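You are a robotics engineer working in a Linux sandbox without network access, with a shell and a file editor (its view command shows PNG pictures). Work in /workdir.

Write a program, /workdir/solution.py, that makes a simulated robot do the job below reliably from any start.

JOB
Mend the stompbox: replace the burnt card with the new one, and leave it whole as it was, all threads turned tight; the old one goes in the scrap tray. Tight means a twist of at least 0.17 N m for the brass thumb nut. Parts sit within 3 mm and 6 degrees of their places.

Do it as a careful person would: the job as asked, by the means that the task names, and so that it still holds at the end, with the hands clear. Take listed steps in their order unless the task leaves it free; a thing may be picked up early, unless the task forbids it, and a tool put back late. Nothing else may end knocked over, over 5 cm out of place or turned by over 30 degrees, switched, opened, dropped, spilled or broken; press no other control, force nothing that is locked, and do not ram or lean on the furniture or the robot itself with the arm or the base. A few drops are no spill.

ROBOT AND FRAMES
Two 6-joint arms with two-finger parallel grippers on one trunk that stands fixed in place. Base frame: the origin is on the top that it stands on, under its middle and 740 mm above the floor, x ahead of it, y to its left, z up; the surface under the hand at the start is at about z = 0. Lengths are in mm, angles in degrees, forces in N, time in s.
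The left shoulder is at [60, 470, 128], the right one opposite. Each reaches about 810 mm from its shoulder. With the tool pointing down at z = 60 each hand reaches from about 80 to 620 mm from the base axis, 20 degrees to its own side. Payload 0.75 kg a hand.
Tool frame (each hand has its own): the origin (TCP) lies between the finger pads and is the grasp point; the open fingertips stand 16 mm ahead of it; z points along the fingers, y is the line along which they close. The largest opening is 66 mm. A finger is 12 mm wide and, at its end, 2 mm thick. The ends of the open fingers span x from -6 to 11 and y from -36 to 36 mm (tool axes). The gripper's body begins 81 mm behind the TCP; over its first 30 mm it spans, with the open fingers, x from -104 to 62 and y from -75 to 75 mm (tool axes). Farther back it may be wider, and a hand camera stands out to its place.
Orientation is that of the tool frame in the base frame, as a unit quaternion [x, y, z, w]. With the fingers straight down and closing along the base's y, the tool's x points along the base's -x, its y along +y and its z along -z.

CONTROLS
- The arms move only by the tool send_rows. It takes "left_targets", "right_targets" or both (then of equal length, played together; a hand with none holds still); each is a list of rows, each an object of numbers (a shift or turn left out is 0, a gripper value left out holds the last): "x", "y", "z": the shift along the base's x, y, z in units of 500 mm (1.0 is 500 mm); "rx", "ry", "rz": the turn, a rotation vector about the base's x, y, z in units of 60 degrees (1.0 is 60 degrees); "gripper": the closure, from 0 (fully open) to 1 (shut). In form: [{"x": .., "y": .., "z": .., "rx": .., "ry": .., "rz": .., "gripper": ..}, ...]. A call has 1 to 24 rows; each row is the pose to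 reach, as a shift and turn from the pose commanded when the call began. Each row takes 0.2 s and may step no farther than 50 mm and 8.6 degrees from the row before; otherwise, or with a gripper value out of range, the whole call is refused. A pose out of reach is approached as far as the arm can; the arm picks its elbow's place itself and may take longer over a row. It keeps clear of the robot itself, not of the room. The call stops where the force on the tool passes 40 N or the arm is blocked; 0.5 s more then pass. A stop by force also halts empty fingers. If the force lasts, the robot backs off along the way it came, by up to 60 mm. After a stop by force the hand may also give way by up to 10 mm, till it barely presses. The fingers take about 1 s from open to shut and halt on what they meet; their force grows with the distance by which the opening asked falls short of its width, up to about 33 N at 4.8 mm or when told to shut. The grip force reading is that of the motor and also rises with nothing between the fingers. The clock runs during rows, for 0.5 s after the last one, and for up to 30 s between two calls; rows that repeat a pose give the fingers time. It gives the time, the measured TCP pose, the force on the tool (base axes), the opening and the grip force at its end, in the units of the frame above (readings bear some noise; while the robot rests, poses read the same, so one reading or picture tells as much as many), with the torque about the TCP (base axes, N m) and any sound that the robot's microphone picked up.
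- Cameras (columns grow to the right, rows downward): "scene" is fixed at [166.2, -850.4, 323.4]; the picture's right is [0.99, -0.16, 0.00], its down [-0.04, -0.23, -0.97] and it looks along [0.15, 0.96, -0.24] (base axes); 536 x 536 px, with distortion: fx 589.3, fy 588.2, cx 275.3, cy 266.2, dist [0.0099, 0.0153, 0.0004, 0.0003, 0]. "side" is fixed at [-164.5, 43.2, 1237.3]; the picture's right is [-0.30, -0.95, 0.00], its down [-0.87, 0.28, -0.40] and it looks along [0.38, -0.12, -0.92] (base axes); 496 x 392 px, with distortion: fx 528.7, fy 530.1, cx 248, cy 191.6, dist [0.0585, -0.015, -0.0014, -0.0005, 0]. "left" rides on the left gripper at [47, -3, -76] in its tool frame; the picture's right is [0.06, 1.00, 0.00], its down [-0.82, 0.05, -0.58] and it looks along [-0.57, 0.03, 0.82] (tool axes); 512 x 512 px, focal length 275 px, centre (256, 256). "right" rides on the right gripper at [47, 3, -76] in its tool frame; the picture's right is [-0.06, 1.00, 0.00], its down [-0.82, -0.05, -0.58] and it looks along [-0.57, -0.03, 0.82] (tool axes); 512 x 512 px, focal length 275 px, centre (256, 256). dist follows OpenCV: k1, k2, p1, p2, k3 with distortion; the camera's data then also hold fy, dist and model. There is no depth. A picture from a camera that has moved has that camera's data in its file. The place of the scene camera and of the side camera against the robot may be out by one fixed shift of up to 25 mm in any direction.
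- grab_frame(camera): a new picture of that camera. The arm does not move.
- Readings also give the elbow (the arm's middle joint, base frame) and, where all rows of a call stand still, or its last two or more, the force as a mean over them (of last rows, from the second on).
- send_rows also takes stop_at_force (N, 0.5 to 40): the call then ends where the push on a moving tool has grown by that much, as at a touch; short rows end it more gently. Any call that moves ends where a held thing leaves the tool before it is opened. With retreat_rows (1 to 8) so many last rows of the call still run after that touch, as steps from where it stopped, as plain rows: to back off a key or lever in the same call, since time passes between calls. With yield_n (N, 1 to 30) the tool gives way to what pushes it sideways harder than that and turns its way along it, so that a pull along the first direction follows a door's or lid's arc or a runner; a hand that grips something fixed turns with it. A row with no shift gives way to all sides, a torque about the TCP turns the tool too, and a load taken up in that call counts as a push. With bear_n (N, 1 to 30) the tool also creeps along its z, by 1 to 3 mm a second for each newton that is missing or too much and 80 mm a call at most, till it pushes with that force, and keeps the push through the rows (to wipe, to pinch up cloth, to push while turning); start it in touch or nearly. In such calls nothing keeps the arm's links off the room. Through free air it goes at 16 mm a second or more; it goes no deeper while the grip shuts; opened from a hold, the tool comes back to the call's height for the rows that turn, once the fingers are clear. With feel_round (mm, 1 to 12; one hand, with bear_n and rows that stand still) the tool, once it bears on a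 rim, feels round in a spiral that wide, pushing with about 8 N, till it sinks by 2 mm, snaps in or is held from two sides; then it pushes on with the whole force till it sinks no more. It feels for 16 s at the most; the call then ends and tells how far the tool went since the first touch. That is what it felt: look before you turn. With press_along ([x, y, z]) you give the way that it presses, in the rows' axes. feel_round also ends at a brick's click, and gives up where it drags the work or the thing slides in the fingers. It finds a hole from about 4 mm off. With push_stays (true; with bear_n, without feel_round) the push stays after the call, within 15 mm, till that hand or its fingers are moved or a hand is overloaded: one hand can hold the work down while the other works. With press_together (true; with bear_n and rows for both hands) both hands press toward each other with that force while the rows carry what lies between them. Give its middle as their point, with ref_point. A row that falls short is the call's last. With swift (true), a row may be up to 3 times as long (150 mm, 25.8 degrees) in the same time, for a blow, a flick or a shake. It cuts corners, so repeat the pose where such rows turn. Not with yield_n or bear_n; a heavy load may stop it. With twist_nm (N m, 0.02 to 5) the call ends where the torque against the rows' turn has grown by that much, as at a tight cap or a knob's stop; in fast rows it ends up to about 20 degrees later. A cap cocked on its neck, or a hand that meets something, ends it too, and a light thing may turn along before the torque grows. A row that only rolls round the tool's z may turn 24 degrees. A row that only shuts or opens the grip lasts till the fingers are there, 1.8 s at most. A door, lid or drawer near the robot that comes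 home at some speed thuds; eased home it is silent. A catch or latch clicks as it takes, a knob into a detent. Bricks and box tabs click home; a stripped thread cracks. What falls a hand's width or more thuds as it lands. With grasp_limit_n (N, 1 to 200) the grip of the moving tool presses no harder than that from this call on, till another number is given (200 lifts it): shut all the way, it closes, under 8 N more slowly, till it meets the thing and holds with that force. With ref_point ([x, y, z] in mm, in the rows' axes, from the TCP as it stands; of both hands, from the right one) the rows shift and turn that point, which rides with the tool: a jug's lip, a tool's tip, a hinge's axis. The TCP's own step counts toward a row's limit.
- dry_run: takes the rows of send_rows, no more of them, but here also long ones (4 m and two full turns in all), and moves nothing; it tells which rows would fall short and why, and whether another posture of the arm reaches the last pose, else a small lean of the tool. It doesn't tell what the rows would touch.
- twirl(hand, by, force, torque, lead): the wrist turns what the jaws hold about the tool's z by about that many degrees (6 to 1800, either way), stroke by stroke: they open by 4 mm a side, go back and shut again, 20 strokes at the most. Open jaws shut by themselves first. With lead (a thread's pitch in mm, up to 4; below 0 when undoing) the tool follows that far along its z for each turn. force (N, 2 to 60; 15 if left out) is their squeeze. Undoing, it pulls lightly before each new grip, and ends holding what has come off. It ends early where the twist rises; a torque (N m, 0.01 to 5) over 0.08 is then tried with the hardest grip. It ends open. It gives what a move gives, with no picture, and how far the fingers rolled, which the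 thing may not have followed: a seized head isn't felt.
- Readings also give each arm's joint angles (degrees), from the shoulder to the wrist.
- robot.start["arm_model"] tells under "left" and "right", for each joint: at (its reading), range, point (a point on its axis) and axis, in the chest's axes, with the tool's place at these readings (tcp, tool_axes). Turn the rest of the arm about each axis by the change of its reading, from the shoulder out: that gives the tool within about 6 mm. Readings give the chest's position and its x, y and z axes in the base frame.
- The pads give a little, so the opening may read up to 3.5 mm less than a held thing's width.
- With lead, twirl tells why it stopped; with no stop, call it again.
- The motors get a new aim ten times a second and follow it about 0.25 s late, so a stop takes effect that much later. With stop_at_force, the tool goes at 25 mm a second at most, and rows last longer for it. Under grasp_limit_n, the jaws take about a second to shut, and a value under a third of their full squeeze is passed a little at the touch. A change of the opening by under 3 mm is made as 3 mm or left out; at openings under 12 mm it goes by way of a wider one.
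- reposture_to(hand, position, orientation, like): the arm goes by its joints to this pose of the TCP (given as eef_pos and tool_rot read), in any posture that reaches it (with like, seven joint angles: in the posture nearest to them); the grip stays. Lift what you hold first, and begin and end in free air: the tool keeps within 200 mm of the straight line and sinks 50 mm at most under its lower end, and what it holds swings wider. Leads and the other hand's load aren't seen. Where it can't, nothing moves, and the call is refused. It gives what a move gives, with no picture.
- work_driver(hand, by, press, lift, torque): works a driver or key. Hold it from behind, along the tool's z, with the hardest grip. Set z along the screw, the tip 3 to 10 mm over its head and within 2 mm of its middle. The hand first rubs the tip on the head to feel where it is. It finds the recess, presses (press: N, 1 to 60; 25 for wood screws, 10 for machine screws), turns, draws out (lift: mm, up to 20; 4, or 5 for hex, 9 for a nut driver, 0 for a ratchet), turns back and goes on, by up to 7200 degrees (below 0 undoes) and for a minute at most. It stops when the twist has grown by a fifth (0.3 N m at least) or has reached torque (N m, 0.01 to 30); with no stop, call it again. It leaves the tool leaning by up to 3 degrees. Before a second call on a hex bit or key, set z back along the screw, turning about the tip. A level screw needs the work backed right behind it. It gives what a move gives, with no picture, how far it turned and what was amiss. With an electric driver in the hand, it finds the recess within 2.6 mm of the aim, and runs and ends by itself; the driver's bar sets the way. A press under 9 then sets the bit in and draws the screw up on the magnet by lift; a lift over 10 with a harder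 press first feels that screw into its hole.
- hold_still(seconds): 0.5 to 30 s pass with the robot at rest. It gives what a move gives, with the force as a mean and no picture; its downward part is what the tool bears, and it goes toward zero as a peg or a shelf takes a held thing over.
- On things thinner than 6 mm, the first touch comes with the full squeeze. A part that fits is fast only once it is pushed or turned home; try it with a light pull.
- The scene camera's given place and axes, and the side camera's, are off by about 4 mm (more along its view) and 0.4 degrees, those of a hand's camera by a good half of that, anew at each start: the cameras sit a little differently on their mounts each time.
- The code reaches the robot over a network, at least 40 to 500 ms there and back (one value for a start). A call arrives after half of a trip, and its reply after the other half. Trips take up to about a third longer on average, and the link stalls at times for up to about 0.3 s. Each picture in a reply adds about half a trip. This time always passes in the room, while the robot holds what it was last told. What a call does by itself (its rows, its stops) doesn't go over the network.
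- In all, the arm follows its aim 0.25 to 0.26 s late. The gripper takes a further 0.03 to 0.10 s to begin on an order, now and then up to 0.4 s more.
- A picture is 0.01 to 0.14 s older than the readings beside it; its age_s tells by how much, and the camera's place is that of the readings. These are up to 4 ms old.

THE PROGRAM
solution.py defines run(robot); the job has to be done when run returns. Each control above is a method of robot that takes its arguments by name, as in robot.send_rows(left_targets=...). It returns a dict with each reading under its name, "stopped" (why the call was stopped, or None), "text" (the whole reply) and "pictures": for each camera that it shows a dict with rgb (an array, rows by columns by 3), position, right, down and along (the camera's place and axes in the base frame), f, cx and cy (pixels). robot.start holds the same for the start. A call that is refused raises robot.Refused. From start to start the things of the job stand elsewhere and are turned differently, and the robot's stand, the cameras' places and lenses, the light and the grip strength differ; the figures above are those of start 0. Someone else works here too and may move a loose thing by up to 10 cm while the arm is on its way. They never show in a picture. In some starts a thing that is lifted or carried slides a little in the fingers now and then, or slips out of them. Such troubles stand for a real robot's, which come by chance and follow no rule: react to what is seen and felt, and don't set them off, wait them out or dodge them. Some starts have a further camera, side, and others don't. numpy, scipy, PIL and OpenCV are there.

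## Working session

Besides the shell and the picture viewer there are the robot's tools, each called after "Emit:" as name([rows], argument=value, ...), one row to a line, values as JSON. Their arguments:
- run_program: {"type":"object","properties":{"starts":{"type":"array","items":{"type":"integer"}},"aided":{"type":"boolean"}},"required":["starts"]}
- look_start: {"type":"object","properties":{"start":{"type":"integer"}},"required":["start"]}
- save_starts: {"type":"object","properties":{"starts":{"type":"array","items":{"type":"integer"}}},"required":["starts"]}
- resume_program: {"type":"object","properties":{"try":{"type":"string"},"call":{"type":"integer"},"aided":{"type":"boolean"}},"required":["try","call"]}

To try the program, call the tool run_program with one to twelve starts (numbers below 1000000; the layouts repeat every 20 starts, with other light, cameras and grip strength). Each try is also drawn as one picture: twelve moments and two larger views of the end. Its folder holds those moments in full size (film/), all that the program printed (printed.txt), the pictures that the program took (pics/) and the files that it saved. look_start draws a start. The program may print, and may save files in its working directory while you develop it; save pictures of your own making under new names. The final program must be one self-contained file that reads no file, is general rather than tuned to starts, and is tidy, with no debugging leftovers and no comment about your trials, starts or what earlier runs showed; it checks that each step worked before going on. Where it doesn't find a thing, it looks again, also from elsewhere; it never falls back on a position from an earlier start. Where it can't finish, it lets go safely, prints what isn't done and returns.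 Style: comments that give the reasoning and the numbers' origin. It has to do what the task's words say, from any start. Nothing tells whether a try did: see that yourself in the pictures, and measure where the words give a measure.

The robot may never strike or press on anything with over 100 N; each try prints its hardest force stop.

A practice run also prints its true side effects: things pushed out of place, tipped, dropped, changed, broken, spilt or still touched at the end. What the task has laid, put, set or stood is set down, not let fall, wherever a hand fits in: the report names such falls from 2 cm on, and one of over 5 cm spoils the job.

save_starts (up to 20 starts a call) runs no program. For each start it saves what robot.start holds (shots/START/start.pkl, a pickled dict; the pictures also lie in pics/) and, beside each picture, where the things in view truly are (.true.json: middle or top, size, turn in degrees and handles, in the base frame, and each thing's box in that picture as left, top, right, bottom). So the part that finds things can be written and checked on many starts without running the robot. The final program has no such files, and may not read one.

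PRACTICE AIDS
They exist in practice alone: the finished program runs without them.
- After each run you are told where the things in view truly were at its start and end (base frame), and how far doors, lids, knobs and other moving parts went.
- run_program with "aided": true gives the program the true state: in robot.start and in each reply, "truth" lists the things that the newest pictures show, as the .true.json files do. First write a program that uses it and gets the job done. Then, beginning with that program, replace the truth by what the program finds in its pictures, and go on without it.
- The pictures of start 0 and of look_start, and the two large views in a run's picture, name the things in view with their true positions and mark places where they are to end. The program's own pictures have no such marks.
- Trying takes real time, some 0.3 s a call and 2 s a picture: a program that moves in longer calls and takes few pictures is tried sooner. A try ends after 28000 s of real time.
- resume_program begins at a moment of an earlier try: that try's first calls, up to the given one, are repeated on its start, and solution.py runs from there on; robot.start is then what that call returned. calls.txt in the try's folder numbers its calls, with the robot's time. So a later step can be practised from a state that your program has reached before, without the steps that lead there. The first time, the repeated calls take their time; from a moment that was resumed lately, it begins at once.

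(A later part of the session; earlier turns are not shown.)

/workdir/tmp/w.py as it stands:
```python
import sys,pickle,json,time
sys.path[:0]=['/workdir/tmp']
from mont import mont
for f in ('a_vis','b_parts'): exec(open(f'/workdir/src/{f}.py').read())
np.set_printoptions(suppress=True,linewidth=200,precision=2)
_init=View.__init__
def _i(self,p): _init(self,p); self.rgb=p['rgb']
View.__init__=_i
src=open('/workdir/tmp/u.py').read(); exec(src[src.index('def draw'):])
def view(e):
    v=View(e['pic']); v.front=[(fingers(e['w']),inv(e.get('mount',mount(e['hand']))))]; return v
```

```bash
cd /workdir; grep -n "grip \|free place\|=====\|SETBACK\|NOT FOUND\|tray score" runs/032_start13/log.txt | cut -c1-150; sed -n 240,286p runs/032_start13/log.txt | cut -c1-170
```

```text
5:9 tray score 0.14
7:9 ===== find the box, the new card and the tray t=20
8:9 grip left 0.0 cost 1
25:44 free place thumb nut [430. 140.] -56 room 45 in box [-57.75 120.65]
35:62 ===== take off the first nut t=153
36:62 grip right 0.0 cost 88
55:103 free place thumb nut [ 420. -100.] -63 room 45 in box [132.2    0.01]
65:121 ===== take off the second nut t=296
66:121 free place cover [240. -40.] -63 room 45 in box [  -2.35 -133.76]
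67:121 grip left 0 cost -0
84:154 ===== take off the cover t=360
85:154 grip right 30 cost 61
104:192 tray score 0.19
107:194 tray score 0.13
108:194   #28 NOT FOUND scrap tray 45 None
110:196 tray score 0.20
113:198 tray score 0.13
114:198   #30 NOT FOUND scrap tray 45 None
116:200 tray score 0.24
118:200 SETBACK the scrap tray can't be made out where it was
119:201 free place burnt card [ 180. -260.] 0 room 45 in box [ 165.69 -288.85]
128:218 grip right 0 cost -1
136:235 tray score 0.16
139:237 tray score 0.15
142:239 tray score 0.17
154:256 ===== put the burnt card in the tray t=553
155:256 grip left 0 cost 0
182:305 ===== plug in the new card t=645
183:305 grip left 0 cost -0
210:348 ===== put the cover back t=720
211:348 grip left 0.0 cost 1
246:457 ===== tighten the first nut t=941
247:457 grip left 0.0 cost 82
257:478 SETBACK the left hand met something on its way
258:479 grip left 0.0 cost 74
266:495 SETBACK the left hand met something on its way
267:496 grip left 0.0 cost 75
279:520 SETBACK the left hand met something on its way
280:521 grip left 0.0 cost 75
316:598 SETBACK the thumb nut binds before it is down
317:599 grip left 0.0 cost 77
318:601 SETBACK the left hand met something on its way
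339:604 ===== end cpu 21 t=1203
401    stroke  [347.6  91.2  73.1] f [-1.3, 0.7, -0.3] tq -0.13 w 23.4 33.0 q6 -150.5 lag -0.54  stompbox 349,26,29/-61/0 brass thu 351,91,58/49/0 brass thu 422,-93,9/-17
405    stroke  [347.1  91.3  72.5] f [1.7, -2.5, -0.2] tq -0.16 w 23.4 33.4 q6 -150.3 lag -0.74  stompbox 349,27,29/-60/0 brass thu 350,92,57/109/0 brass thu 422,-93,9/-1
409    stroke  [347.5  91.2  71.9] f [-1.2, -0.5, 0.9] tq -0.17 w 23.4 32.9 q6 -150.4 lag -0.44  stompbox 349,27,29/-60/0 brass thu 350,92,56/169/0 brass thu 422,-93,9/-1
413    stroke  [346.4  91.5  71.3] f [3.5, -6.7, 2.1] tq -0.16 w 23.4 33.5 q6 -150.2 lag -0.65  stompbox 349,27,29/-60/0 brass thu 349,92,56/-131/0 brass thu 422,-93,9/-1
456 tight [0.11 0.15 0.15 0.12 0.1  0.1  0.15 0.13 0.14] 32 [0.08 0.03 0.09 0.12 0.13 0.19 0.15 0.19 0.3  0.32]
456 tight  [345.3  91.2  71.1] f [-0.3, -0.5, -0.1] tq -0.45 w 23.4 33.0 q6 27.2 lag -1.17  stompbox 347,27,29/-59/0 brass thu 347,92,55/137/0 brass thu 422,-93,9/-172/0
457 ===== tighten the first nut t=941
457 grip left 0.0 cost 82
460   #63 l saw stompbox 0.98 387 at [343.61  22.49   1.89] -56.3 moved [-3.93 -9.72  1.41  1.36] lean [3.71 0.89] spare 9
464   #64 l saw stompbox 0.99 356 at [344.2   23.12   1.28] -56.0 moved [-0.49  0.26 -0.35  0.3 ] lean [3.91 0.77] spare 9
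464    align [-0.04  0.53 -0.4   0.18  0.24  0.32]
464    stud 1.0 20 [-0.97  0.97]
466   #65 l saw thumb nut 0.87 53 at [420.71 -93.53   2.45] -56.0 moved [-4.6   0.41 -1.18 -0.  ] lean [3.98 0.65] spare 7
468   #66 l saw thumb nut 0.85 71 at [422.06 -92.72   2.02] -56.0 moved [ 0.08  1.56 -0.44  0.  ] lean [3.98 0.65] spare 8
468    align [ 1.72  0.46 -2.14 -0.29  0.04  0.22]
473   #67 l saw thumb nut 0.75 67 at [423.08 -92.54   2.4 ] -56.0 moved [ 0.42  0.94  0.38 -0.  ] lean [3.98 0.65] spare 9
473    align [-0.41  0.14 -2.28  0.21  0.36 -0.06]
478 SETBACK the left hand met something on its way
479 grip left 0.0 cost 74
482   #68 l saw stompbox 0.98 378 at [344.45  22.9    1.29] -56.2 moved [ 0.1  -0.07  0.17 -0.25] lean [3.98 0.65] spare 8
484   #69 l saw stompbox 0.98 355 at [344.41  22.94   1.3 ] -56.0 moved [ 0.04 -0.01 -0.03  0.2 ] lean [3.98 0.69] spare 9
484    align [ 0.45  0.31 -0.36  0.23  0.06  0.11]
484    stud 0.9047619047619048 19 [-0.98  1.1 ]
486   #70 l saw thumb nut 0.87 53 at [422.1  -94.15   1.41] -56.0 moved [ 0.79 -1.71 -0.99 -0.  ] lean [3.9  0.64] spare 9
490   #71 l saw thumb nut 0.82 65 at [422.93 -92.78   1.58] -56.0 moved [-0.68  1.44  0.17 -0.  ] lean [3.9  0.64] spare 9
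490    align [ 1.88  0.41  0.22  0.04 -0.06  0.15]
495 SETBACK the left hand met something on its way
496 grip left 0.0 cost 75
499   #72 l saw stompbox 0.97 371 at [344.39  22.72   1.4 ] -56.3 moved [ 0.09  0.01  0.11 -0.24] lean [3.9  0.64] spare 8
502   #73 l saw stompbox 0.99 376 at [344.32  22.99   1.18] -56.0 moved [-0.17 -0.05 -0.22  0.25] lean [3.95 0.67] spare 8
502    align [-0.67 -1.23  0.09 -0.22  0.01  0.19]
502    stud 1.0 20 [-1.13  0.6 ]
504   #74 l saw thumb nut 0.85 52 at [422.34 -94.13   0.86] -56.0 moved [ 0.79 -1.24 -0.72  0.  ] lean [3.97 0.63] spare 8
509   #75 l saw thumb nut 0.85 66 at [423.2  -92.64   1.63] -56.0 moved [-0.76  1.54  0.77 -0.  ] lean [3.97 0.63] spare 9
509    align [ 0.89  0.3   6.17 -0.33 -0.38 -0.08]
512   #76 l saw thumb nut 0.81 65 at [423.1  -92.91   1.7 ] -56.0 moved [ 0.17 -0.24  0.07 -0.  ] lean [3.97 0.63] spare 10
512    align [ 0.73 -0.39  3.09 -0.18 -0.1  -0.1 ]
515   #77 l saw thumb nut 0.67 64 at [423.92 -93.26   1.82] -56.0 moved [ 0.76  0.49  0.12 -0.  ] lean [3.97 0.63] spare 9
515    align [ 1.42 -0.39  1.77 -0.54 -0.32  0.04]
520 SETBACK the left hand met something on its way
521 grip left 0.0 cost 75
524   #78 l saw stompbox 0.96 366 at [344.72  23.15   1.47] -56.3 moved [-0.    0.39  0.34 -0.27] lean [3.97 0.63] spare 7
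526   #79 l saw stompbox 0.99 367 at [344.4   23.18   1.15] -56.0 moved [-0.11 -0.28 -0.35  0.23] lean [3.98 0.66] spare 7
526    align [ 0.55  0.16 -3.76 -0.1   0.13  0.3 ]
526    stud 1.0 20 [-0.98  0.82]
528   #80 l saw thumb nut 0.95 56 at [423.25 -95.53   0.35] -56.0 moved [ 1.51 -1.82 -1.47  0.  ] lean [4.05 0.61] spare 9
532   #81 l saw thumb nut 0.88 69 at [424.25 -94.21   1.71] -56.0 moved [-0.54  1.56  1.36  0.  ] lean [4.05 0.61] spare 9
```

```bash
cd /workdir; cat tmp/calls.py tmp/vm.py tmp/ends.py; python tmp/calls.py 032_start13 "range(474,480)"; python tmp/calls.py 032_start15 "range(163,172)"; python tmp/calls.py 032_start5 "range(312,321)"
```

```text
import pickle,sys,numpy as np
c=pickle.load(open(f'runs/{sys.argv[1]}/calls.pkl','rb'))
for i in eval(sys.argv[2]):
    n,kw,r=c[i]
    if n=='grab_frame': continue
    s='left' if 'left_targets' in kw or kw.get('hand')=='left' else 'right'
    rows=kw.get(s+'_targets',[{}]); row=rows[-1]
    print(i,n[:4],s[0],len(rows),np.round(np.array([row.get(k,0) for k in ('x','y','z','rx','ry','rz')])*([500]*3+[60]*3)).tolist(),r['t'],r[s+'_eef_pos'],r[s+'_joint angles'],r[s+'_grip_width'],{k:v for k,v in r.items() if not k.startswith(('left_','right_','chest','stops so')) and k not in('t','text','stopped','truth','pictures')})
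import sys
from w import *
import glob
# vm.py "[(run,idx),...]" cols scale [crop] [nodots]
items=eval(sys.argv[1]); cols=int(sys.argv[2]); sc=float(sys.argv[3]); crop=eval(sys.argv[4]) if len(sys.argv)>4 else None
ims=[]; logs={}
for r,idx in items:
    log=pickle.load(open(sorted(glob.glob('/workdir/runs/'+r))[0]+'/log.pkl','rb'))
    for i in ([idx] if isinstance(idx,int) else idx):
        e=log[i]; v=view(e); Fs=[]
        for name,T,share,dbg,prior in e['fits']:
            F=Fit(T)
            if dbg is not None and len(sys.argv)<6: F.dbg=dbg
            Fs.append(F)
        ims.append(draw(v,Fs,sc,crop,f"{r[-7:]} #{i%len(log)} "+' '.join('%.2f'%f[2] for f in e['fits'])))
show(ims,cols)
import sys,glob,cv2,numpy as np
ims=[]
for r in sys.argv[1:]:
    f=sorted(glob.glob('/workdir/runs/'+r+'/film/*'))
    print(f[-3:])
    ims.append(np.hstack([cv2.resize(cv2.imread(x),(480,360)) for x in f[-2:]]))
cv2.imwrite('/workdir/tmp/v.png',np.vstack(ims))
474 send l 6 [1.0, -0.0, -18.0, 1.0, 1.0, -0.0] 971.1 [422.2, -93.5, 25.9] [55.9, 62.0, 0.0, 29.3, 4.8, 66.1, 89.5] 41.0 {"left joints allow a turn about the tool's z of": [260.0, -80.0]}
475 send l 4 [0.0, 0.0, -0.0, 0.0, -0.0, 0.0] 973.1 [422.7, -93.2, 26.0] [56.0, 61.6, 0.0, 30.2, 4.7, 65.4, 89.5] 41.0 {"left joints allow a turn about the tool's z of": [260.0, -80.0]}
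476 send l 4 [-0.0, 0.0, -0.0, -0.0, -0.0, 0.0] 974.8 [422.8, -92.7, 25.6] [56.0, 61.8, 0.0, 29.7, 4.5, 65.9, 89.8] 41.0 {"left joints allow a turn about the tool's z of": [260.0, -80.0]}
477 send l 4 [0.0, -0.0, 0.0, 0.0, 0.0, -0.0] 976.5 [423.9, -91.7, 27.7] [55.9, 61.2, 0.0, 30.5, 4.3, 65.4, 89.8] 41.0 {"left joints allow a turn about the tool's z of": [260.0, -80.0]}
478 send l 4 [1.0, 1.0, 5.0, -0.0, -0.0, 0.0] 978.2 [423.9, -91.8, 29.2] [55.9, 61.3, 0.0, 30.2, 4.2, 65.7, 89.8] 41.0 {"left joints allow a turn about the tool's z of": [260.0, -80.0]}
479 send l 1 [0.0, 0.0, 0.0, 0.0, 0.0, 0.0] 979.5 [424.7, -92.6, 28.4] [55.9, 61.2, 0.0, 30.6, 4.2, 65.0, 89.8] 54.7 {"left joints allow a turn about the tool's z of": [260.0, -80.0]}
163 send r 4 [-0.0, 0.0, -0.0, 0.0, -0.0, 0.0] 336.7 [348.2, 13.5, 44.4] [59.9, 47.5, 0.0, 50.7, -1.9, 80.6, 0.7] 33.8 {"right joints allow a turn about the tool's z of": [170.0, -170.0]}
164 send r 4 [-0.0, -0.0, -0.0, 0.0, -0.0, 0.0] 338.1 [347.5, 13.0, 43.9] [59.9, 47.4, 0.0, 50.9, -1.9, 80.6, 0.6] 33.8 {"right joints allow a turn about the tool's z of": [170.0, -170.0]}
166 send r 6 [0.0, 1.0, -18.0, 0.0, -0.0, 0.0] 340.2 [347.3, 12.8, 32.8] [59.9, 47.8, 0.0, 52.5, -2.0, 78.5, 0.6] 33.8 {"right joints allow a turn about the tool's z of": [170.0, -170.0]}
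167 send r 4 [-0.0, -0.0, -2.0, -0.0, -0.0, 0.0] 341.6 [347.3, 13.6, 32.7] [60.0, 47.7, 0.0, 52.5, -2.0, 78.3, 0.4] 33.8 {"right joints allow a turn about the tool's z of": [170.0, -170.0]}
168 send r 4 [-0.0, -0.0, -0.0, 0.0, -0.0, -0.0] 343.0 [347.2, 13.8, 32.4] [60.0, 47.4, 0.0, 53.1, -2.1, 77.6, 0.5] 33.8 {"right joints allow a turn about the tool's z of": [170.0, -170.0]}
169 send r 4 [-0.0, -0.0, -0.0, 0.0, -0.0, 0.0] 344.4 [347.2, 13.8, 32.4] [60.0, 47.4, 0.0, 53.2, -2.1, 77.5, 0.5] 33.8 {"right joints allow a turn about the tool's z of": [170.0, -170.0]}
170 send r 4 [0.0, 0.0, 6.0, 1.0, -0.0, 0.0] 345.8 [347.2, 13.7, 32.6] [60.0, 47.1, 0.0, 53.8, -2.1, 77.0, 0.5] 33.8 {"right joints allow a turn about the tool's z of": [170.0, -170.0]}
171 send r 1 [0.0, 0.0, 0.0, 0.0, 0.0, 0.0] 346.9 [350.8, 11.8, 32.9] [59.5, 47.1, 0.0, 53.8, -1.9, 76.9, 0.5] 47.8 {"right joints allow a turn about the tool's z of": [170.0, -170.0]}
312 send l 1 [0.0, 0.0, 0.0, 0.0, 0.0, 0.0] 658.1 [340.1, 48.1, 23.9] [55.1, 36.2, 0.0, 75.7, 3.7, 67.5, -4.2] 23.7 {"left joints allow a turn about the tool's z of": [170.0, -180.0]}
313 send l 8 [-0.0, -0.0, 21.0, -0.0, -0.0, 0.0] 660.5 [340.0, 49.0, 43.2] [55.1, 34.8, 0.0, 74.2, 3.4, 70.6, -4.0] 0.0 {"left joints allow a turn about the tool's z of": [170.0, -180.0], 'stopped in row 6 (left hand)': 'the held thing left the tool; the commanded pose is now the measured one'}
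314 send l 1 [0.0, 0.0, 0.0, 0.0, 0.0, 0.0] 662.3 [340.1, 48.7, 43.4] [55.1, 34.8, 0.0, 74.2, 3.5, 70.5, -4.0] 40.0 {"left joints allow a turn about the tool's z of": [170.0, -180.0]}
315 send l 1 [0.0, 0.0, 0.0, 0.0, 0.0, 0.0] 663.6 [339.9, 49.1, 43.4] [55.1, 34.8, 0.0, 74.2, 3.5, 70.7, -4.0] 54.0 {"left joints allow a turn about the tool's z of": [170.0, -180.0]}
316 send l 7 [2.0, -3.0, 68.0, -2.0, -1.0, -0.0] 665.9 [343.7, 44.2, 107.6] [55.0, 31.4, 0.0, 67.4, 3.4, 79.0, -3.9] 54.0 {"left joints allow a turn about the tool's z of": [170.0, -170.0]}
317 send l 4 [3.0, -4.0, 9.0, -1.0, -1.0, -0.0] 667.6 [345.3, 41.6, 113.2] [55.0, 31.4, 0.0, 66.5, 3.4, 79.2, -3.9] 54.0 {"left joints allow a turn about the tool's z of": [170.0, -180.0]}
318 send l 12 [-6.0, 8.0, 122.0, 2.0, 5.0, 58.0] 671.0 [343.9, 47.9, 244.8] [55.3, 36.1, 0.0, 32.6, 2.2, 110.1, 56.0] 66.0 {"left joints allow a turn about the tool's z of": [230.0, -110.0]}
319 send l 4 [4.0, -1.0, 16.0, -0.0, -2.0, 0.0] 672.8 [347.6, 44.9, 260.2] [55.6, 41.7, 0.0, 18.9, 1.0, 117.2, 56.1] 66.0 {"left joints allow a turn about the tool's z of": [230.0, -110.0]}
320 send l 5 [-4.0, 1.0, -15.0, -0.0, 1.0, -0.0] 674.7 [343.2, 44.2, 237.1] [55.6, 35.7, 0.0, 34.8, 2.2, 108.0, 56.0] 66.0 {"left joints allow a turn about the tool's z of": [230.0, -110.0]}
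```

```bash
cd /workdir; grep -l "SHORT" runs/0[23]*/log.txt | while read f; do echo $f $(grep SHORT $f | cut -c1-90 | head -3); done; python tmp/calls.py 032_start13 "range(597,605)" | cut -c1-150; cat tmp/t35.py
```

```text
runs/028_start9/log.txt 357 SHORT t: 664.6
runs/030_start1/log.txt 119 SHORT t: 268.2
runs/030_start11/log.txt 141 SHORT t: 321.8
runs/030_start3/log.txt 328 SHORT t: 681.4 418 SHORT t: 847.3 424 SHORT t: 858.1
runs/030_start4/log.txt 295 SHORT t: 584.6 393 SHORT t: 744.6 405 SHORT t: 764.4
runs/030_start6/log.txt 532 SHORT t: 950.1
runs/030_start8/log.txt 85 SHORT t: 214.5
runs/032_start13/log.txt 598 SHORT stopped in row 15 (left hand): the held thing left the tool; the commanded pose
runs/032_start5/log.txt 313 SHORT stopped in row 6 (left hand): the held thing left the tool; the commanded pose i
597 send l 4 [-0.0, 3.0, -5.0, 1.0, 0.0, 0.0] 1183.3 [405.0, 2.5, 77.8] [51.9, 32.2, 0.0, 75.7, 6.8, 47.0, 150.4] 25.2 {"left joints allow a turn abou
598 send l 16 [0.0, 0.0, 0.0, -13.0, 24.0, 53.0] 1188.4 [403.1, 1.2, 86.3] [52.2, 31.4, 0.0, 75.5, 6.4, 47.3, -108.2] 0.0 {"left joints allow a turn a
599 send l 1 [0.0, 0.0, 0.0, 0.0, 0.0, 0.0] 1189.7 [402.8, 0.9, 86.3] [52.2, 31.4, 0.0, 75.6, 6.6, 47.4, -108.0] 14.0 {"left joints allow a turn about
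600 send l 4 [2.0, -2.0, 29.0, -2.0, -1.0, 1.0] 1191.4 [404.8, -1.8, 111.7] [52.2, 29.6, 0.0, 74.3, 6.4, 48.4, -107.1] 14.0 {"left joints allow a turn
601 send l 4 [2.0, -2.0, 12.0, -2.0, -1.0, 0.0] 1193.1 [405.0, -3.3, 113.6] [52.2, 29.6, 0.0, 74.1, 6.8, 48.2, -107.1] 14.0 {"left joints allow a turn
602 send l 24 [-191.0, 309.0, 68.0, -9.0, 46.0, 139.0] 1198.8 [218.0, 301.0, 207.1] [44.3, -25.2, 0.0, 118.7, 3.0, 84.9, 31.9] 65.5 {"left joints allo
603 send l 5 [-15.0, 23.0, 7.0, 2.0, 2.0, 12.0] 1200.9 [201.5, 326.8, 213.8] [42.6, -29.4, 0.0, 120.4, 2.8, 90.0, 42.8] 65.5 {"left joints allow a tur
604 send l 4 [1.0, -3.0, 13.0, 1.0, 0.0, 0.0] 1202.7 [201.8, 325.4, 226.1] [43.2, -28.5, 0.0, 117.5, 2.4, 93.0, 44.0] 65.5 {"left joints allow a turn 
import pickle,glob,numpy as np
np.set_printoptions(suppress=True,linewidth=200,precision=2)
for d in sorted(glob.glob('/workdir/runs/030_*')):
    J=pickle.load(open(d+'/jl.pkl','rb'))
    J=[j for j in J if j[9] and j[0]<200]
    res=np.array([j[3]-j[4] for j in J]); miss=np.array([j[8] for j in J])
    m=np.abs(res).max(1); k=np.argsort(-np.linalg.norm(miss[:,:3],axis=1))[:3]
    print(d[-8:],len(J),'res q50/90/max',np.percentile(m,[50,90,100]),'z miss',np.percentile(miss[:,2],[0,5,95,100]),'worst',[(J[i][0],miss[i,:3].round().astype(int).tolist()) for i in k],'learnt',J[-1][6])
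```

```bash
cd /workdir; cat > tmp/t37.py <<'E'
import pickle,numpy as np,sys
np.set_printoptions(suppress=True,linewidth=200,precision=2)
for r in ['030_start3','030_start4','030_start6','030_start1','030_start8','030_start11','032_start5','032_start13']:
    J=pickle.load(open(f'/workdir/runs/{r}/jl.pkl','rb')); C=pickle.load(open(f'/workdir/runs/{r}/calls.pkl','rb'))
    st=[i for i,c in enumerate(C) if c[2].get('stopped')]
    for s in st[:1]:
        print(r,s,C[s][2]['stopped'][:70])
        k=[i for i,j in enumerate(J) if j[0]>s]
        if not k: continue
        for j in J[k[0]-2:k[0]+5]: print('  ',j[0],j[1][0],'q miss',j[4]-j[3],'lead',j[5],'miss',j[8][:3],'learnt',j[6][1:3])
E
python tmp/t37.py
```

```text
030_start3 328 stopped in row 7 (left hand): the force on the tool passed its limit a
   327 l q miss [-0.11 -0.43 -0.14  0.06 -0.42 -0.08] lead [ 1.    1.    1.   -0.47  1.    0.78] miss [ 2.14 -2.11  4.37] learnt [3.09 1.97]
   328 l q miss [-0.1  -0.89 -0.62 -0.06  0.56 -0.1 ] lead [ 0.93  1.    1.   -0.45 -1.    0.65] miss [ 2.34 -2.01 10.37] learnt [3.14 1.99]
   329 l q miss [ 0.01 -0.35 -0.3  -0.    0.65  0.01] lead [ 0.    1.    1.    0.01 -1.   -0.02] miss [-0.1  0.   4.3] learnt [3.14 1.99]
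   330 l q miss [-0.17 -0.33 -0.3   0.04 -0.1  -0.23] lead [1.   1.   0.66 0.5  1.   1.  ] miss [ 2.43 -1.51  4.27] learnt [3.19 2.03]
   331 l q miss [-0.05 -0.35 -0.26 -0.25 -0.14  0.1 ] lead [ 1.    1.    1.   -0.33  0.86  1.  ] miss [ 2.33 -1.51  4.27] learnt [3.24 2.03]
   332 l q miss [-0.05 -0.35 -0.26 -0.25 -0.14  0.1 ] lead [ 0.45  1.    1.    1.    1.   -0.85] miss [ 2.33 -1.51  4.27] learnt [3.29 2.07]
   333 l q miss [-0.04 -0.36 -0.25 -0.25 -0.14  0.11] lead [ 0.45  1.    1.    1.    1.   -0.85] miss [ 2.23 -1.51  4.27] learnt [3.33 2.11]
030_start4 295 stopped in row 8 (left hand): the force on the tool passed its limit a
   294 l q miss [-0.11 -0.31 -0.4   0.1  -0.6   0.05] lead [ 0.92  1.    1.   -0.8   1.   -0.42] miss [ 2.11 -4.5   4.38] learnt [2.43 1.55]
   295 l q miss [-0.09 -0.88 -0.71 -0.02  0.2   0.15] lead [ 0.95  1.    1.   -0.64 -1.   -0.74] miss [ 2.21 -4.4  10.28] learnt [2.47 1.61]
   296 l q miss [-0.03 -0.5  -0.06  0.08  0.32 -0.05] lead [-0.    1.    1.    0.12 -1.   -0.26] miss [0.   0.   4.21] learnt [2.47 1.61]
   297 l q miss [-0.09 -0.45 -0.11 -0.09 -0.75  0.04] lead [ 1.    1.    1.   -0.79  1.    0.26] miss [ 2.19 -3.46  4.08] learnt [2.54 1.62]
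   298 l q miss [-0.1  -0.42 -0.16 -0.08 -0.57  0.04] lead [ 0.77  1.    0.96  0.71  1.   -0.35] miss [ 2.09 -3.06  4.08] learnt [2.6  1.63]
   299 l q miss [-0.1  -0.44 -0.13 -0.08 -0.58  0.14] lead [ 0.82  1.    1.    0.69  1.   -0.32] miss [ 2.09 -2.96  4.08] learnt [2.66 1.63]
   300 l q miss [-0.18 -0.53  0.03  0.1  -0.81  0.12] lead [ 0.85  1.    1.    0.69  1.   -1.  ] miss [ 2.19 -2.96  4.08] learnt [2.72 1.65]
030_start6 532 stopped in row 8 (left hand): the force on the tool passed its limit a
   531 l q miss [-0.24 -0.24 -0.51 -0.16 -0.14  0.14] lead [ 1.    1.    1.    0.72 -0.42  0.09] miss [ 4.25 -1.21  5.44] learnt [3.44 2.04]
   532 l q miss [-0.25 -0.89 -0.61 -0.27  0.66  0.04] lead [ 1.  1.  1.  1. -1. -1.] miss [ 3.95 -0.01 11.84] learnt [3.47 2.11]
   533 l q miss [ 0.11 -0.6   0.04 -0.1  -0.05  0.16] lead [-0.    1.    1.    0.16 -1.   -0.31] miss [-0.2  -1.2   5.81] learnt [3.47 2.11]
   534 l q miss [-0.27 -0.49 -0.1  -0.19 -0.4  -0.05] lead [ 1.   1.  -1.   1.   1.  -0.1] miss [ 4.19 -0.37  5.84] learnt [3.55 2.1 ]
   535 l q miss [-0.25 -0.56  0.04 -0.25 -0.57 -0.01] lead [1.   1.   0.84 1.   1.   0.4 ] miss [ 4.19 -0.37  5.84] learnt [3.62 2.12]
   536 l q miss [-0.26 -0.51 -0.08 -0.19 -0.41 -0.04] lead [ 1.    1.   -0.35  1.    1.    0.07] miss [ 4.09 -0.37  5.84] learnt [3.7  2.12]
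   537 l q miss [-0.26 -0.51 -0.08 -0.19 -0.41 -0.04] lead [1.   1.   0.66 1.   1.   0.32] miss [ 4.09 -0.37  5.84] learnt [3.76 2.12]
030_start1 119 stopped in row 10 (right hand): the held thing left the tool; the comm
030_start8 85 stopped in row 7 (left hand): the held thing left the tool; the comman
030_start11 141 stopped in row 6 (right hand): the held thing left the tool; the comma
032_start5 313 stopped in row 6 (left hand): the held thing left the tool; the comman
   311 l q miss [ 0.05 -0.15  0.17  0.12 -0.15  0.14] lead [-0.63  1.    1.    0.63 -1.   -1.  ] miss [-0.79 -0.36  0.5 ] learnt [ 0.05 -0.02]
   313 l q miss [-0.01  0.1  -0.05 -0.12  0.25 -0.06] lead [ 0.  -1.  -1.  -0.6  1.   1. ] miss [-0.1  0.9 -0.7] learnt [ 0.08 -0.05]
   316 l q miss [-0.04 -0.36 -1.22  0.03 -0.2  -0.42] lead [ 0. -1. -1. -1.  1.  1.] miss [ 3.8 -4.9  9.6] learnt [ 0.08 -0.05]
   317 l q miss [ 0.02 -0.1  -0.89  0.01  0.22  0.05] lead [-0. -0.  0.  0. -0. -0.] miss [ 1.6 -2.6  5.6] learnt [0.14 0.04]
   318 l q miss [ 0.24  2.58 -7.59 -1.24  4.24  0.07] lead [ 0.17  1.   -1.    0.11  1.    1.  ] miss [ 4.05 -1.87 14.8 ] learnt [0.14 0.04]
   319 l q miss [  0.31   5.79 -14.05  -1.19   7.33   0.14] lead [-0. -0.  0. -0. -0. -0.] miss [ 3.7 -3.  15.4] learnt [-0.07  0.24]
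   320 l q miss [ 0.59  2.14 -5.23 -1.4   2.09  0.06] lead [-1. -1.  1.  1. -1. -1.] miss [ 3.35 -5.57  7.1 ] learnt [-0.07  0.24]
032_start13 598 stopped in row 15 (left hand): the held thing left the tool; the comma
   592 l q miss [-0.   -1.04  0.09 -0.16  0.17  0.17] lead [ 0.21  1.    1.    0.71 -1.   -1.  ] miss [0.3 0.2 9.7] learnt [0.09 0.06]
   593 l q miss [ 0.02 -0.   -0.01 -0.01  0.02  0.02] lead [ 0. -0.  0. -0. -0.  0.] miss [-0.1 -0.1  0.1] learnt [0.09 0.06]
   600 l q miss [-0.02 -1.15 -0.12  0.16 -0.76  0.39] lead [ 0. -1. -1. -1.  1.  1.] miss [ 2.  -2.7 13.7] learnt [0.09 0.06]
   601 l q miss [-0.02 -0.03 -0.19  0.37 -0.14 -0.05] lead [-0.  0. -0. -0.  0. -0.] miss [ 0.2 -1.5  1.9] learnt [0.2  0.08]
   603 l q miss [ 1.48  1.58 -3.73 -1.08  3.53  2.03] lead [-1. -1.  1. -1.  1.  1.] miss [ 1.5 -3.2 13.8] learnt [0.2  0.08]
   604 l q miss [ 0.72  0.88 -2.96 -0.49  2.99  1.18] lead [-0. -0.  0.  0. -0. -0.] miss [ 0.3 -1.4 12.3] learnt [-0.18  0.46]
```

```bash
cd /workdir; sed -n '/take off the cover/,$p' runs/032_start15/log.txt | cut -c1-170 | head -40; grep " r saw" runs/032_start15/log.txt | head -8 | cut -c1-170; cd tmp; python vm.py "[('032_start15',[20,21,22,23,24,25])]" 3 1
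```

```text
154 ===== take off the cover t=319
154 grip right 0 cost 2
158   #20 r saw stompbox 0.84 304 at [315.57  26.08 -11.61] -120.8 moved [  3.89  -0.78 -11.56   5.76] lean [1.63 1.38] spare 13
161   #21 r saw stompbox 0.75 274 at [314.68  27.56 -11.37] -120.4 moved [ 0.19 -0.54  0.03  0.36] lean [2. 1.] spare 30
161    align [-0.74  1.43 -0.41  0.06 -0.13  0.51]
165   #22 r saw stompbox 0.68 230 at [314.33  27.5  -11.28] -120.1 moved [ 0.11 -0.16  0.04  0.26] lean [2.07 1.08] spare 35
165    align [-0.84 -0.32  0.61 -0.18 -0.26  0.25]
170 SETBACK the right hand met something on its way
171 grip right 0 cost 0
174   #23 r saw stompbox 0.80 270 at [314.78  28.29 -12.03] -120.9 moved [-0.97  0.01 -0.76 -0.73] lean [2.09 1.15] spare 12
176   #24 r saw stompbox 0.66 241 at [314.14  27.48 -11.72] -120.5 moved [1.01 0.28 0.22 0.41] lean [2.22 1.15] spare 30
176    align [-0.93 -0.84  3.09  0.07 -0.15  0.43]
181   #25 LOST TRACK stompbox 0.56 186
181   #25 NOT FOUND stompbox 30 None
181 SETBACK the stompbox was lost from sight
182 grip right 0 cost 0
185   #26 r saw stompbox 0.79 278 at [314.26  28.39 -12.19] -120.8 moved [-0.88 -0.44 -0.44 -0.36] lean [2.18 1.17] spare 13
188   #27 r saw stompbox 0.69 256 at [314.32  27.84 -11.83] -120.5 moved [0.58 0.27 0.38 0.35] lean [2.15 1.13] spare 30
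188    align [ 0.25  0.22  0.69  0.15 -0.07  0.49]
192   #28 LOST TRACK stompbox 0.55 187
192   #28 NOT FOUND stompbox 30 None
192 SETBACK the stompbox was lost from sight
193 grip right 0 cost 0
196   #29 r saw stompbox 0.77 271 at [314.63  28.26 -12.76] -120.9 moved [-0.62 -0.03 -0.91 -0.43] lean [2.1  1.19] spare 10
198   #30 r saw stompbox 0.70 263 at [314.16  27.72 -12.16] -120.5 moved [ 0.61 -0.39  0.66  0.4 ] lean [2.01 1.22] spare 30
198    align [ 0.61 -2.12  0.43 -0.03 -0.08  0.22]
203   #31 LOST TRACK stompbox 0.56 203
203   #31 NOT FOUND stompbox 30 None
203 SETBACK the stompbox was lost from sight
204 grip right 0 cost 0
207   #32 r saw stompbox 0.79 275 at [314.87  27.98 -12.56] -120.9 moved [-0.71  0.28 -0.33 -0.42] lean [1.88 1.3 ] spare 13
210   #33 r saw stompbox 0.71 262 at [314.23  27.49 -12.16] -120.4 moved [ 0.72 -0.08  0.35  0.48] lean [1.95 1.31] spare 30
210    align [ 0.25 -1.59  0.8  -0.04 -0.06  0.43]
213   #34 LOST TRACK stompbox 0.54 196
213   #34 NOT FOUND stompbox 30 None
213 SETBACK the stompbox was lost from sight
215 ===== end cpu 14 t=410
9   #2 r saw scrap tray 0.00 0 at [ 303. -207.   -0.] 87.5 moved [ 23.  -87.   -0.   87.5] lean [0. 0.] spare 97
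63   #9 r saw stompbox 0.90 528 at [313.15  27.12 -11.47] -118.7 moved [  5.39   3.3  -10.93   6.24] lean [0. 0.] spare 63
65   #10 r saw stompbox 0.91 507 at [308.21  26.86 -11.42] -118.4 moved [-0.46 -0.2   0.4   0.34] lean [1.54 1.22] spare 83
67   #11 r saw stompbox 0.93 500 at [307.7   26.85 -11.41] -118.2 moved [ 0.18 -0.21 -0.02  0.16] lean [1.65 1.26] spare 90
73   #12 r saw stompbox 0.89 460 at [307.45  26.88 -11.29] -118.2 moved [ 0.04 -0.35  0.19  0.06] lean [1.58 1.29] spare 94
113   #14 r saw thumb nut 0.97 88 at [215.59 -74.58 -10.83] -117.7 moved [-2.25 -5.42 -5.27 -0.  ] lean [1.63 1.38] spare 173
158   #20 r saw stompbox 0.84 304 at [315.57  26.08 -11.61] -120.8 moved [  3.89  -0.78 -11.56   5.76] lean [1.63 1.38] spare 13
161   #21 r saw stompbox 0.75 274 at [314.68  27.56 -11.37] -120.4 moved [ 0.19 -0.54  0.03  0.36] lean [2. 1.] spare 30
```

View /workdir/tmp/v.png

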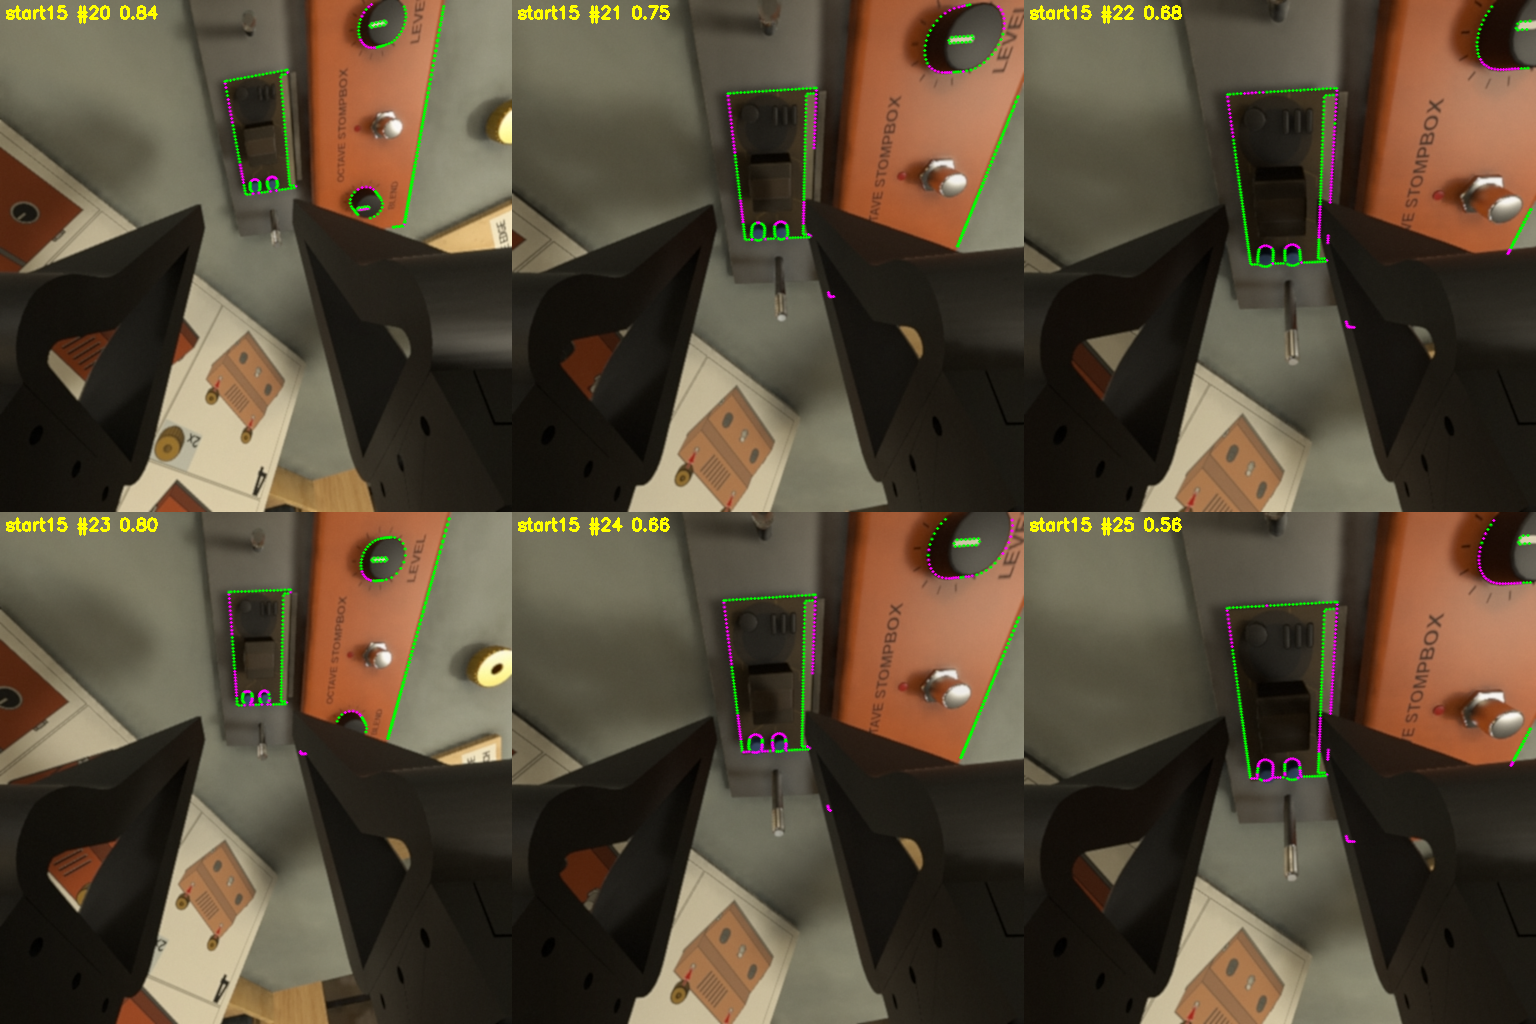

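```bash
cd /workdir; ls runs/032_start15 runs/032_start15/film; python - <<'E'
import pickle
c=pickle.load(open('runs/032_start15/calls.pkl','rb'))
for t in c[0][2]['truth']: print(t)
for i in (165,166,167,168,169,170): print({k:v for k,v in c[i][2].items() if k in('right_ft_force','right_torque','right_elbow','right_tool_rot')})
E
```

```text
runs/032_start15:
calls.pkl
calls.txt
film
film.png
jl.pkl
log.pkl
log.txt
pics
printed.txt
solution.py

runs/032_start15/film:
00_0s.png
01_23s.png
02_47s.png
03_72s.png
04_103s.png
05_123s.png
06_155s.png
07_189s.png
08_238s.png
09_281s.png
10_351s.png
11_410s.png
{'name': 'stompbox', 'centre': [312.0, 25.0, 29.0], 'size': [156.0, 126.0, 57.0], 'yaw': -122.0, 'tilt': 0, 'foot_top_z': [0.0, 57.0]}
{'name': 'stompbox cover', 'centre': [340.0, 8.0, 28.0], 'size': [150.0, 52.0, 38.0], 'yaw': -122.0, 'tilt': 0, 'foot_top_z': [9.0, 47.0]}
{'name': 'new card', 'centre': [296.0, 227.0, 22.0], 'size': [70.0, 36.0, 26.0], 'yaw': -98.0, 'tilt': 0, 'foot_top_z': [9.0, 35.0]}
{'name': 'brass thumb nut', 'centre': [370.0, 56.0, 55.0], 'size': [25.0, 25.0, 17.0], 'yaw': -122.0, 'tilt': 0, 'foot_top_z': [47.0, 64.0]}
{'name': 'brass thumb nut', 'centre': [311.0, -40.0, 55.0], 'size': [25.0, 25.0, 17.0], 'yaw': -122.0, 'tilt': 0, 'foot_top_z': [47.0, 64.0]}
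{'name': 'scrap tray', 'top': [295.0, -219.0, 4.0], 'size': [128.0, 98.0], 'yaw': -97.0}
{'name': 'scrap tray', 'centre': [295.0, -219.0, 13.0], 'size': [140.0, 110.0, 25.0], 'yaw': -97.0, 'tilt': 0, 'foot_top_z': [0.0, 25.0]}
{'name': 'spares board', 'centre': [284.0, 229.0, 8.0], 'size': [130.0, 120.0, 15.0], 'yaw': -98.0, 'tilt': 0, 'foot_top_z': [0.0, 16.0]}
{'name': 'stompbox leaflet', 'centre': [563.0, 24.0, 133.0], 'size': [420.0, 193.0, 265.0], 'yaw': -92.0, 'tilt': 0, 'foot_top_z': [0.0, 265.0]}
{'name': 'blue synth plug', 'centre': [270.0, -456.0, 7.0], 'size': [14.0, 14.0, 70.0], 'yaw': -90.0, 'tilt': 90, 'foot_top_z': [0.0, 14.0]}
{'name': 'red synth plug', 'centre': [270.0, 455.0, 7.0], 'size': [14.0, 14.0, 70.0], 'yaw': -90.0, 'tilt': 90, 'foot_top_z': [0.0, 14.0]}
{'name': 'blue synth lead', 'centre': [386.0, -468.0, 2.0], 'corners': [[454.0, -479.0, 2.0], [455.0, -454.0, 2.0], [303.0, -456.0, 7.0], [303.0, -481.0, 7.0]], 'top_z': 7.0}
{'name': 'blue synth plug', 'centre': [270.0, -481.0, 7.0], 'size': [14.0, 14.0, 70.0], 'yaw': -90.0, 'tilt': 90, 'foot_top_z': [0.0, 14.0]}
{'name': 'red synth lead', 'centre': [386.0, 468.0, 2.0], 'corners': [[461.0, 455.0, 2.0], [461.0, 480.0, 2.0], [303.0, 480.0, 7.0], [303.0, 455.0, 7.0]], 'top_z': 7.0}
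{'name': 'green synth plug', 'centre': [270.0, -502.0, 7.0], 'size': [14.0, 14.0, 70.0], 'yaw': -90.0, 'tilt': 90, 'foot_top_z': [0.0, 14.0]}
{}
{'right_tool_rot': [-0.498, 0.867, -0.009, 0.018], 'right_ft_force': [-3.4, -6.2, 4.4], 'right_torque': [0.12, 0.16, -0.06], 'right_elbow': [191.2, -243.0, 286.0]}
{'right_tool_rot': [-0.499, 0.866, -0.008, 0.02], 'right_ft_force': [-7.2, -12.8, 1.2], 'right_torque': [0.07, 0.0, 0.03], 'right_elbow': [191.2, -243.0, 286.0]}
{'right_tool_rot': [-0.499, 0.866, -0.007, 0.023], 'right_ft_force': [5.0, 8.4, 8.1], 'right_torque': [-0.16, 0.24, 0.07], 'right_elbow': [190.9, -243.9, 286.9]}
{'right_tool_rot': [-0.499, 0.866, -0.007, 0.023], 'right_ft_force': [4.0, 6.9, 6.6], 'right_torque': [-0.18, 0.27, 0.03], 'right_elbow': [190.2, -243.9, 286.9]}
{'right_tool_rot': [-0.5, 0.866, -0.006, 0.025], 'right_ft_force': [6.0, 9.7, 4.3], 'right_torque': [-0.14, 0.19, 0.04], 'right_elbow': [190.0, -244.0, 289.1]}
```

```bash
cd /workdir; python - <<'E'
import cv2,numpy as np
a=[cv2.imread('runs/032_start15/film/'+f) for f in ('10_351s.png','11_410s.png')]
print(a[0].shape); cv2.imwrite('tmp/v.png',np.hstack(a))
E
```

```text
(400, 640, 3)
```

View /workdir/tmp/v.png

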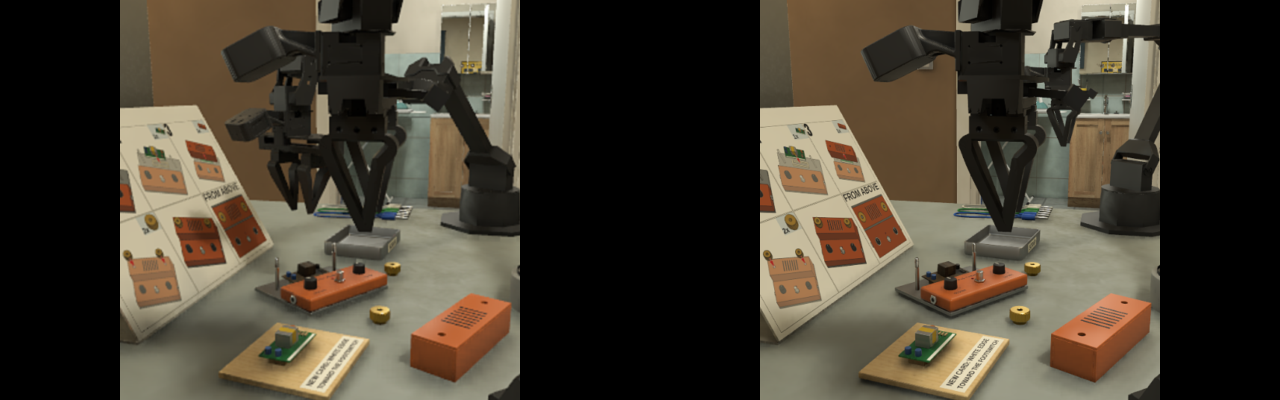

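```bash
cd /workdir; cp solution.py tmp/sol_keep.py; cat > solution.py <<'E'
import cv2, numpy as np
def run(robot):
    ims=[]
    for c in ('right','scene','side','left'):
        try:
            p=robot.grab_frame(camera=c)['pictures'][c]
            cv2.imwrite('x_%s.png'%c,p['rgb'][...,::-1])
        except Exception as e: print(c,e)
    r=robot.send_rows(right_targets=[dict(gripper=1)]); print(r['right_grip_width'],r['right_eef_pos'])
    p=robot.grab_frame(camera='right')['pictures']['right']; cv2.imwrite('x_right2.png',p['rgb'][...,::-1])
E
sed -n 165,172p runs/032_start15/calls.txt | cut -c1-100
```

```text
165 338.2 s grab_frame
166 340.2 s send_rows
167 341.6 s send_rows
168 343.0 s send_rows
169 344.4 s send_rows
170 345.8 s send_rows
171 346.9 s send_rows
172 349.1 s send_rows
```

Emit:
resume_program(try="032_start15", call=169, aided=true)

```text
start 15: the program ran to its end; ended at 346 s after 6 calls; force stops 0; side effects: pd burnt is still touched; picture: runs/033_start15/film.png
truly, at the start (base frame, mm): stompbox middle [312.0, 25.0, 29.0], turned -122.0 degrees; stompbox cover middle [340.0, 8.0, 28.0], turned -122.0 degrees; new card middle [296.0, 227.0, 22.0], turned -98.0 degrees; brass thumb nut middle [370.0, 56.0, 55.0], turned -122.0 degrees; brass thumb nut middle [311.0, -40.0, 55.0], turned -122.0 degrees; scrap tray top [295.0, -219.0, 4.0], turned -97.0 degrees; scrap tray middle [295.0, -219.0, 13.0], turned -97.0 degrees; spares board middle [284.0, 229.0, 8.0], turned -98.0 degrees; stompbox leaflet middle [563.0, 24.0, 133.0], turned -92.0 degrees; blue synth plug middle [270.0, -456.0, 7.0], turned -90.0 degrees; red synth plug middle [270.0, 455.0, 7.0], turned -90.0 degrees; blue synth lead middle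 [386.0, -468.0, 2.0]; blue synth plug middle [270.0, -481.0, 7.0], turned -90.0 degrees; red synth lead middle [386.0, 468.0, 2.0]; green synth plug middle [270.0, -502.0, 7.0], turned -90.0 degrees
truly, at the end (base frame, mm): stompbox middle [313.0, 23.0, 29.0], turned -123.0 degrees; stompbox cover middle [111.0, 152.0, 19.0], turned -114.0 degrees; new card middle [296.0, 227.0, 22.0], turned -98.0 degrees; brass thumb nut middle [214.0, 105.0, 9.0], turned 114.0 degrees; brass thumb nut middle [223.0, -82.0, 9.0], turned 102.0 degrees; burnt card middle [339.0, 5.0, 22.0], turned -123.0 degrees; stompbox leaflet middle [563.0, 24.0, 133.0], turned -92.0 degrees; spares board middle [284.0, 229.0, 8.0], turned -98.0 degrees; scrap tray middle [295.0, -219.0, 13.0], turned -97.0 degrees; red synth plug middle [270.0, 455.0, 7.0], turned -90.0 degrees; red synth plug middle [270.0, 480.0, 7.0], turned -90.0 degrees; yellow synth plug middle [270.0, 502.0, 7.0], turned -90.0 degrees; yellow synth plug middle [270.0, 526.0, 7.0], turned -90.0 degrees; purple synth plug middle [270.0, 548.0, 7.0], turned -90.0 degrees; red synth lead middle [386.0, 468.0, 2.0]; purple synth plug middle [270.0, 572.0, 7.0], turned -90.0 degrees
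24.8 [346.5, 14.5, 33.0]
```

```bash
cd /workdir; python - <<'E'
import cv2,numpy as np,glob
d='runs/033_start15/'
print(glob.glob(d+'x_*'))
a=[cv2.resize(cv2.imread(d+'x_right.png')[60:330,150:420],None,fx=2.4,fy=2.4),cv2.resize(cv2.imread(d+'x_right2.png')[60:330,150:420],None,fx=2.4,fy=2.4)]
a=[(255*(x/255.)**0.6).astype(np.uint8) for x in a]
cv2.imwrite('tmp/v.png',np.hstack(a))
E
```

```text
['runs/033_start15/x_side.png', 'runs/033_start15/x_right2.png', 'runs/033_start15/x_right.png', 'runs/033_start15/x_scene.png', 'runs/033_start15/x_left.png']
```

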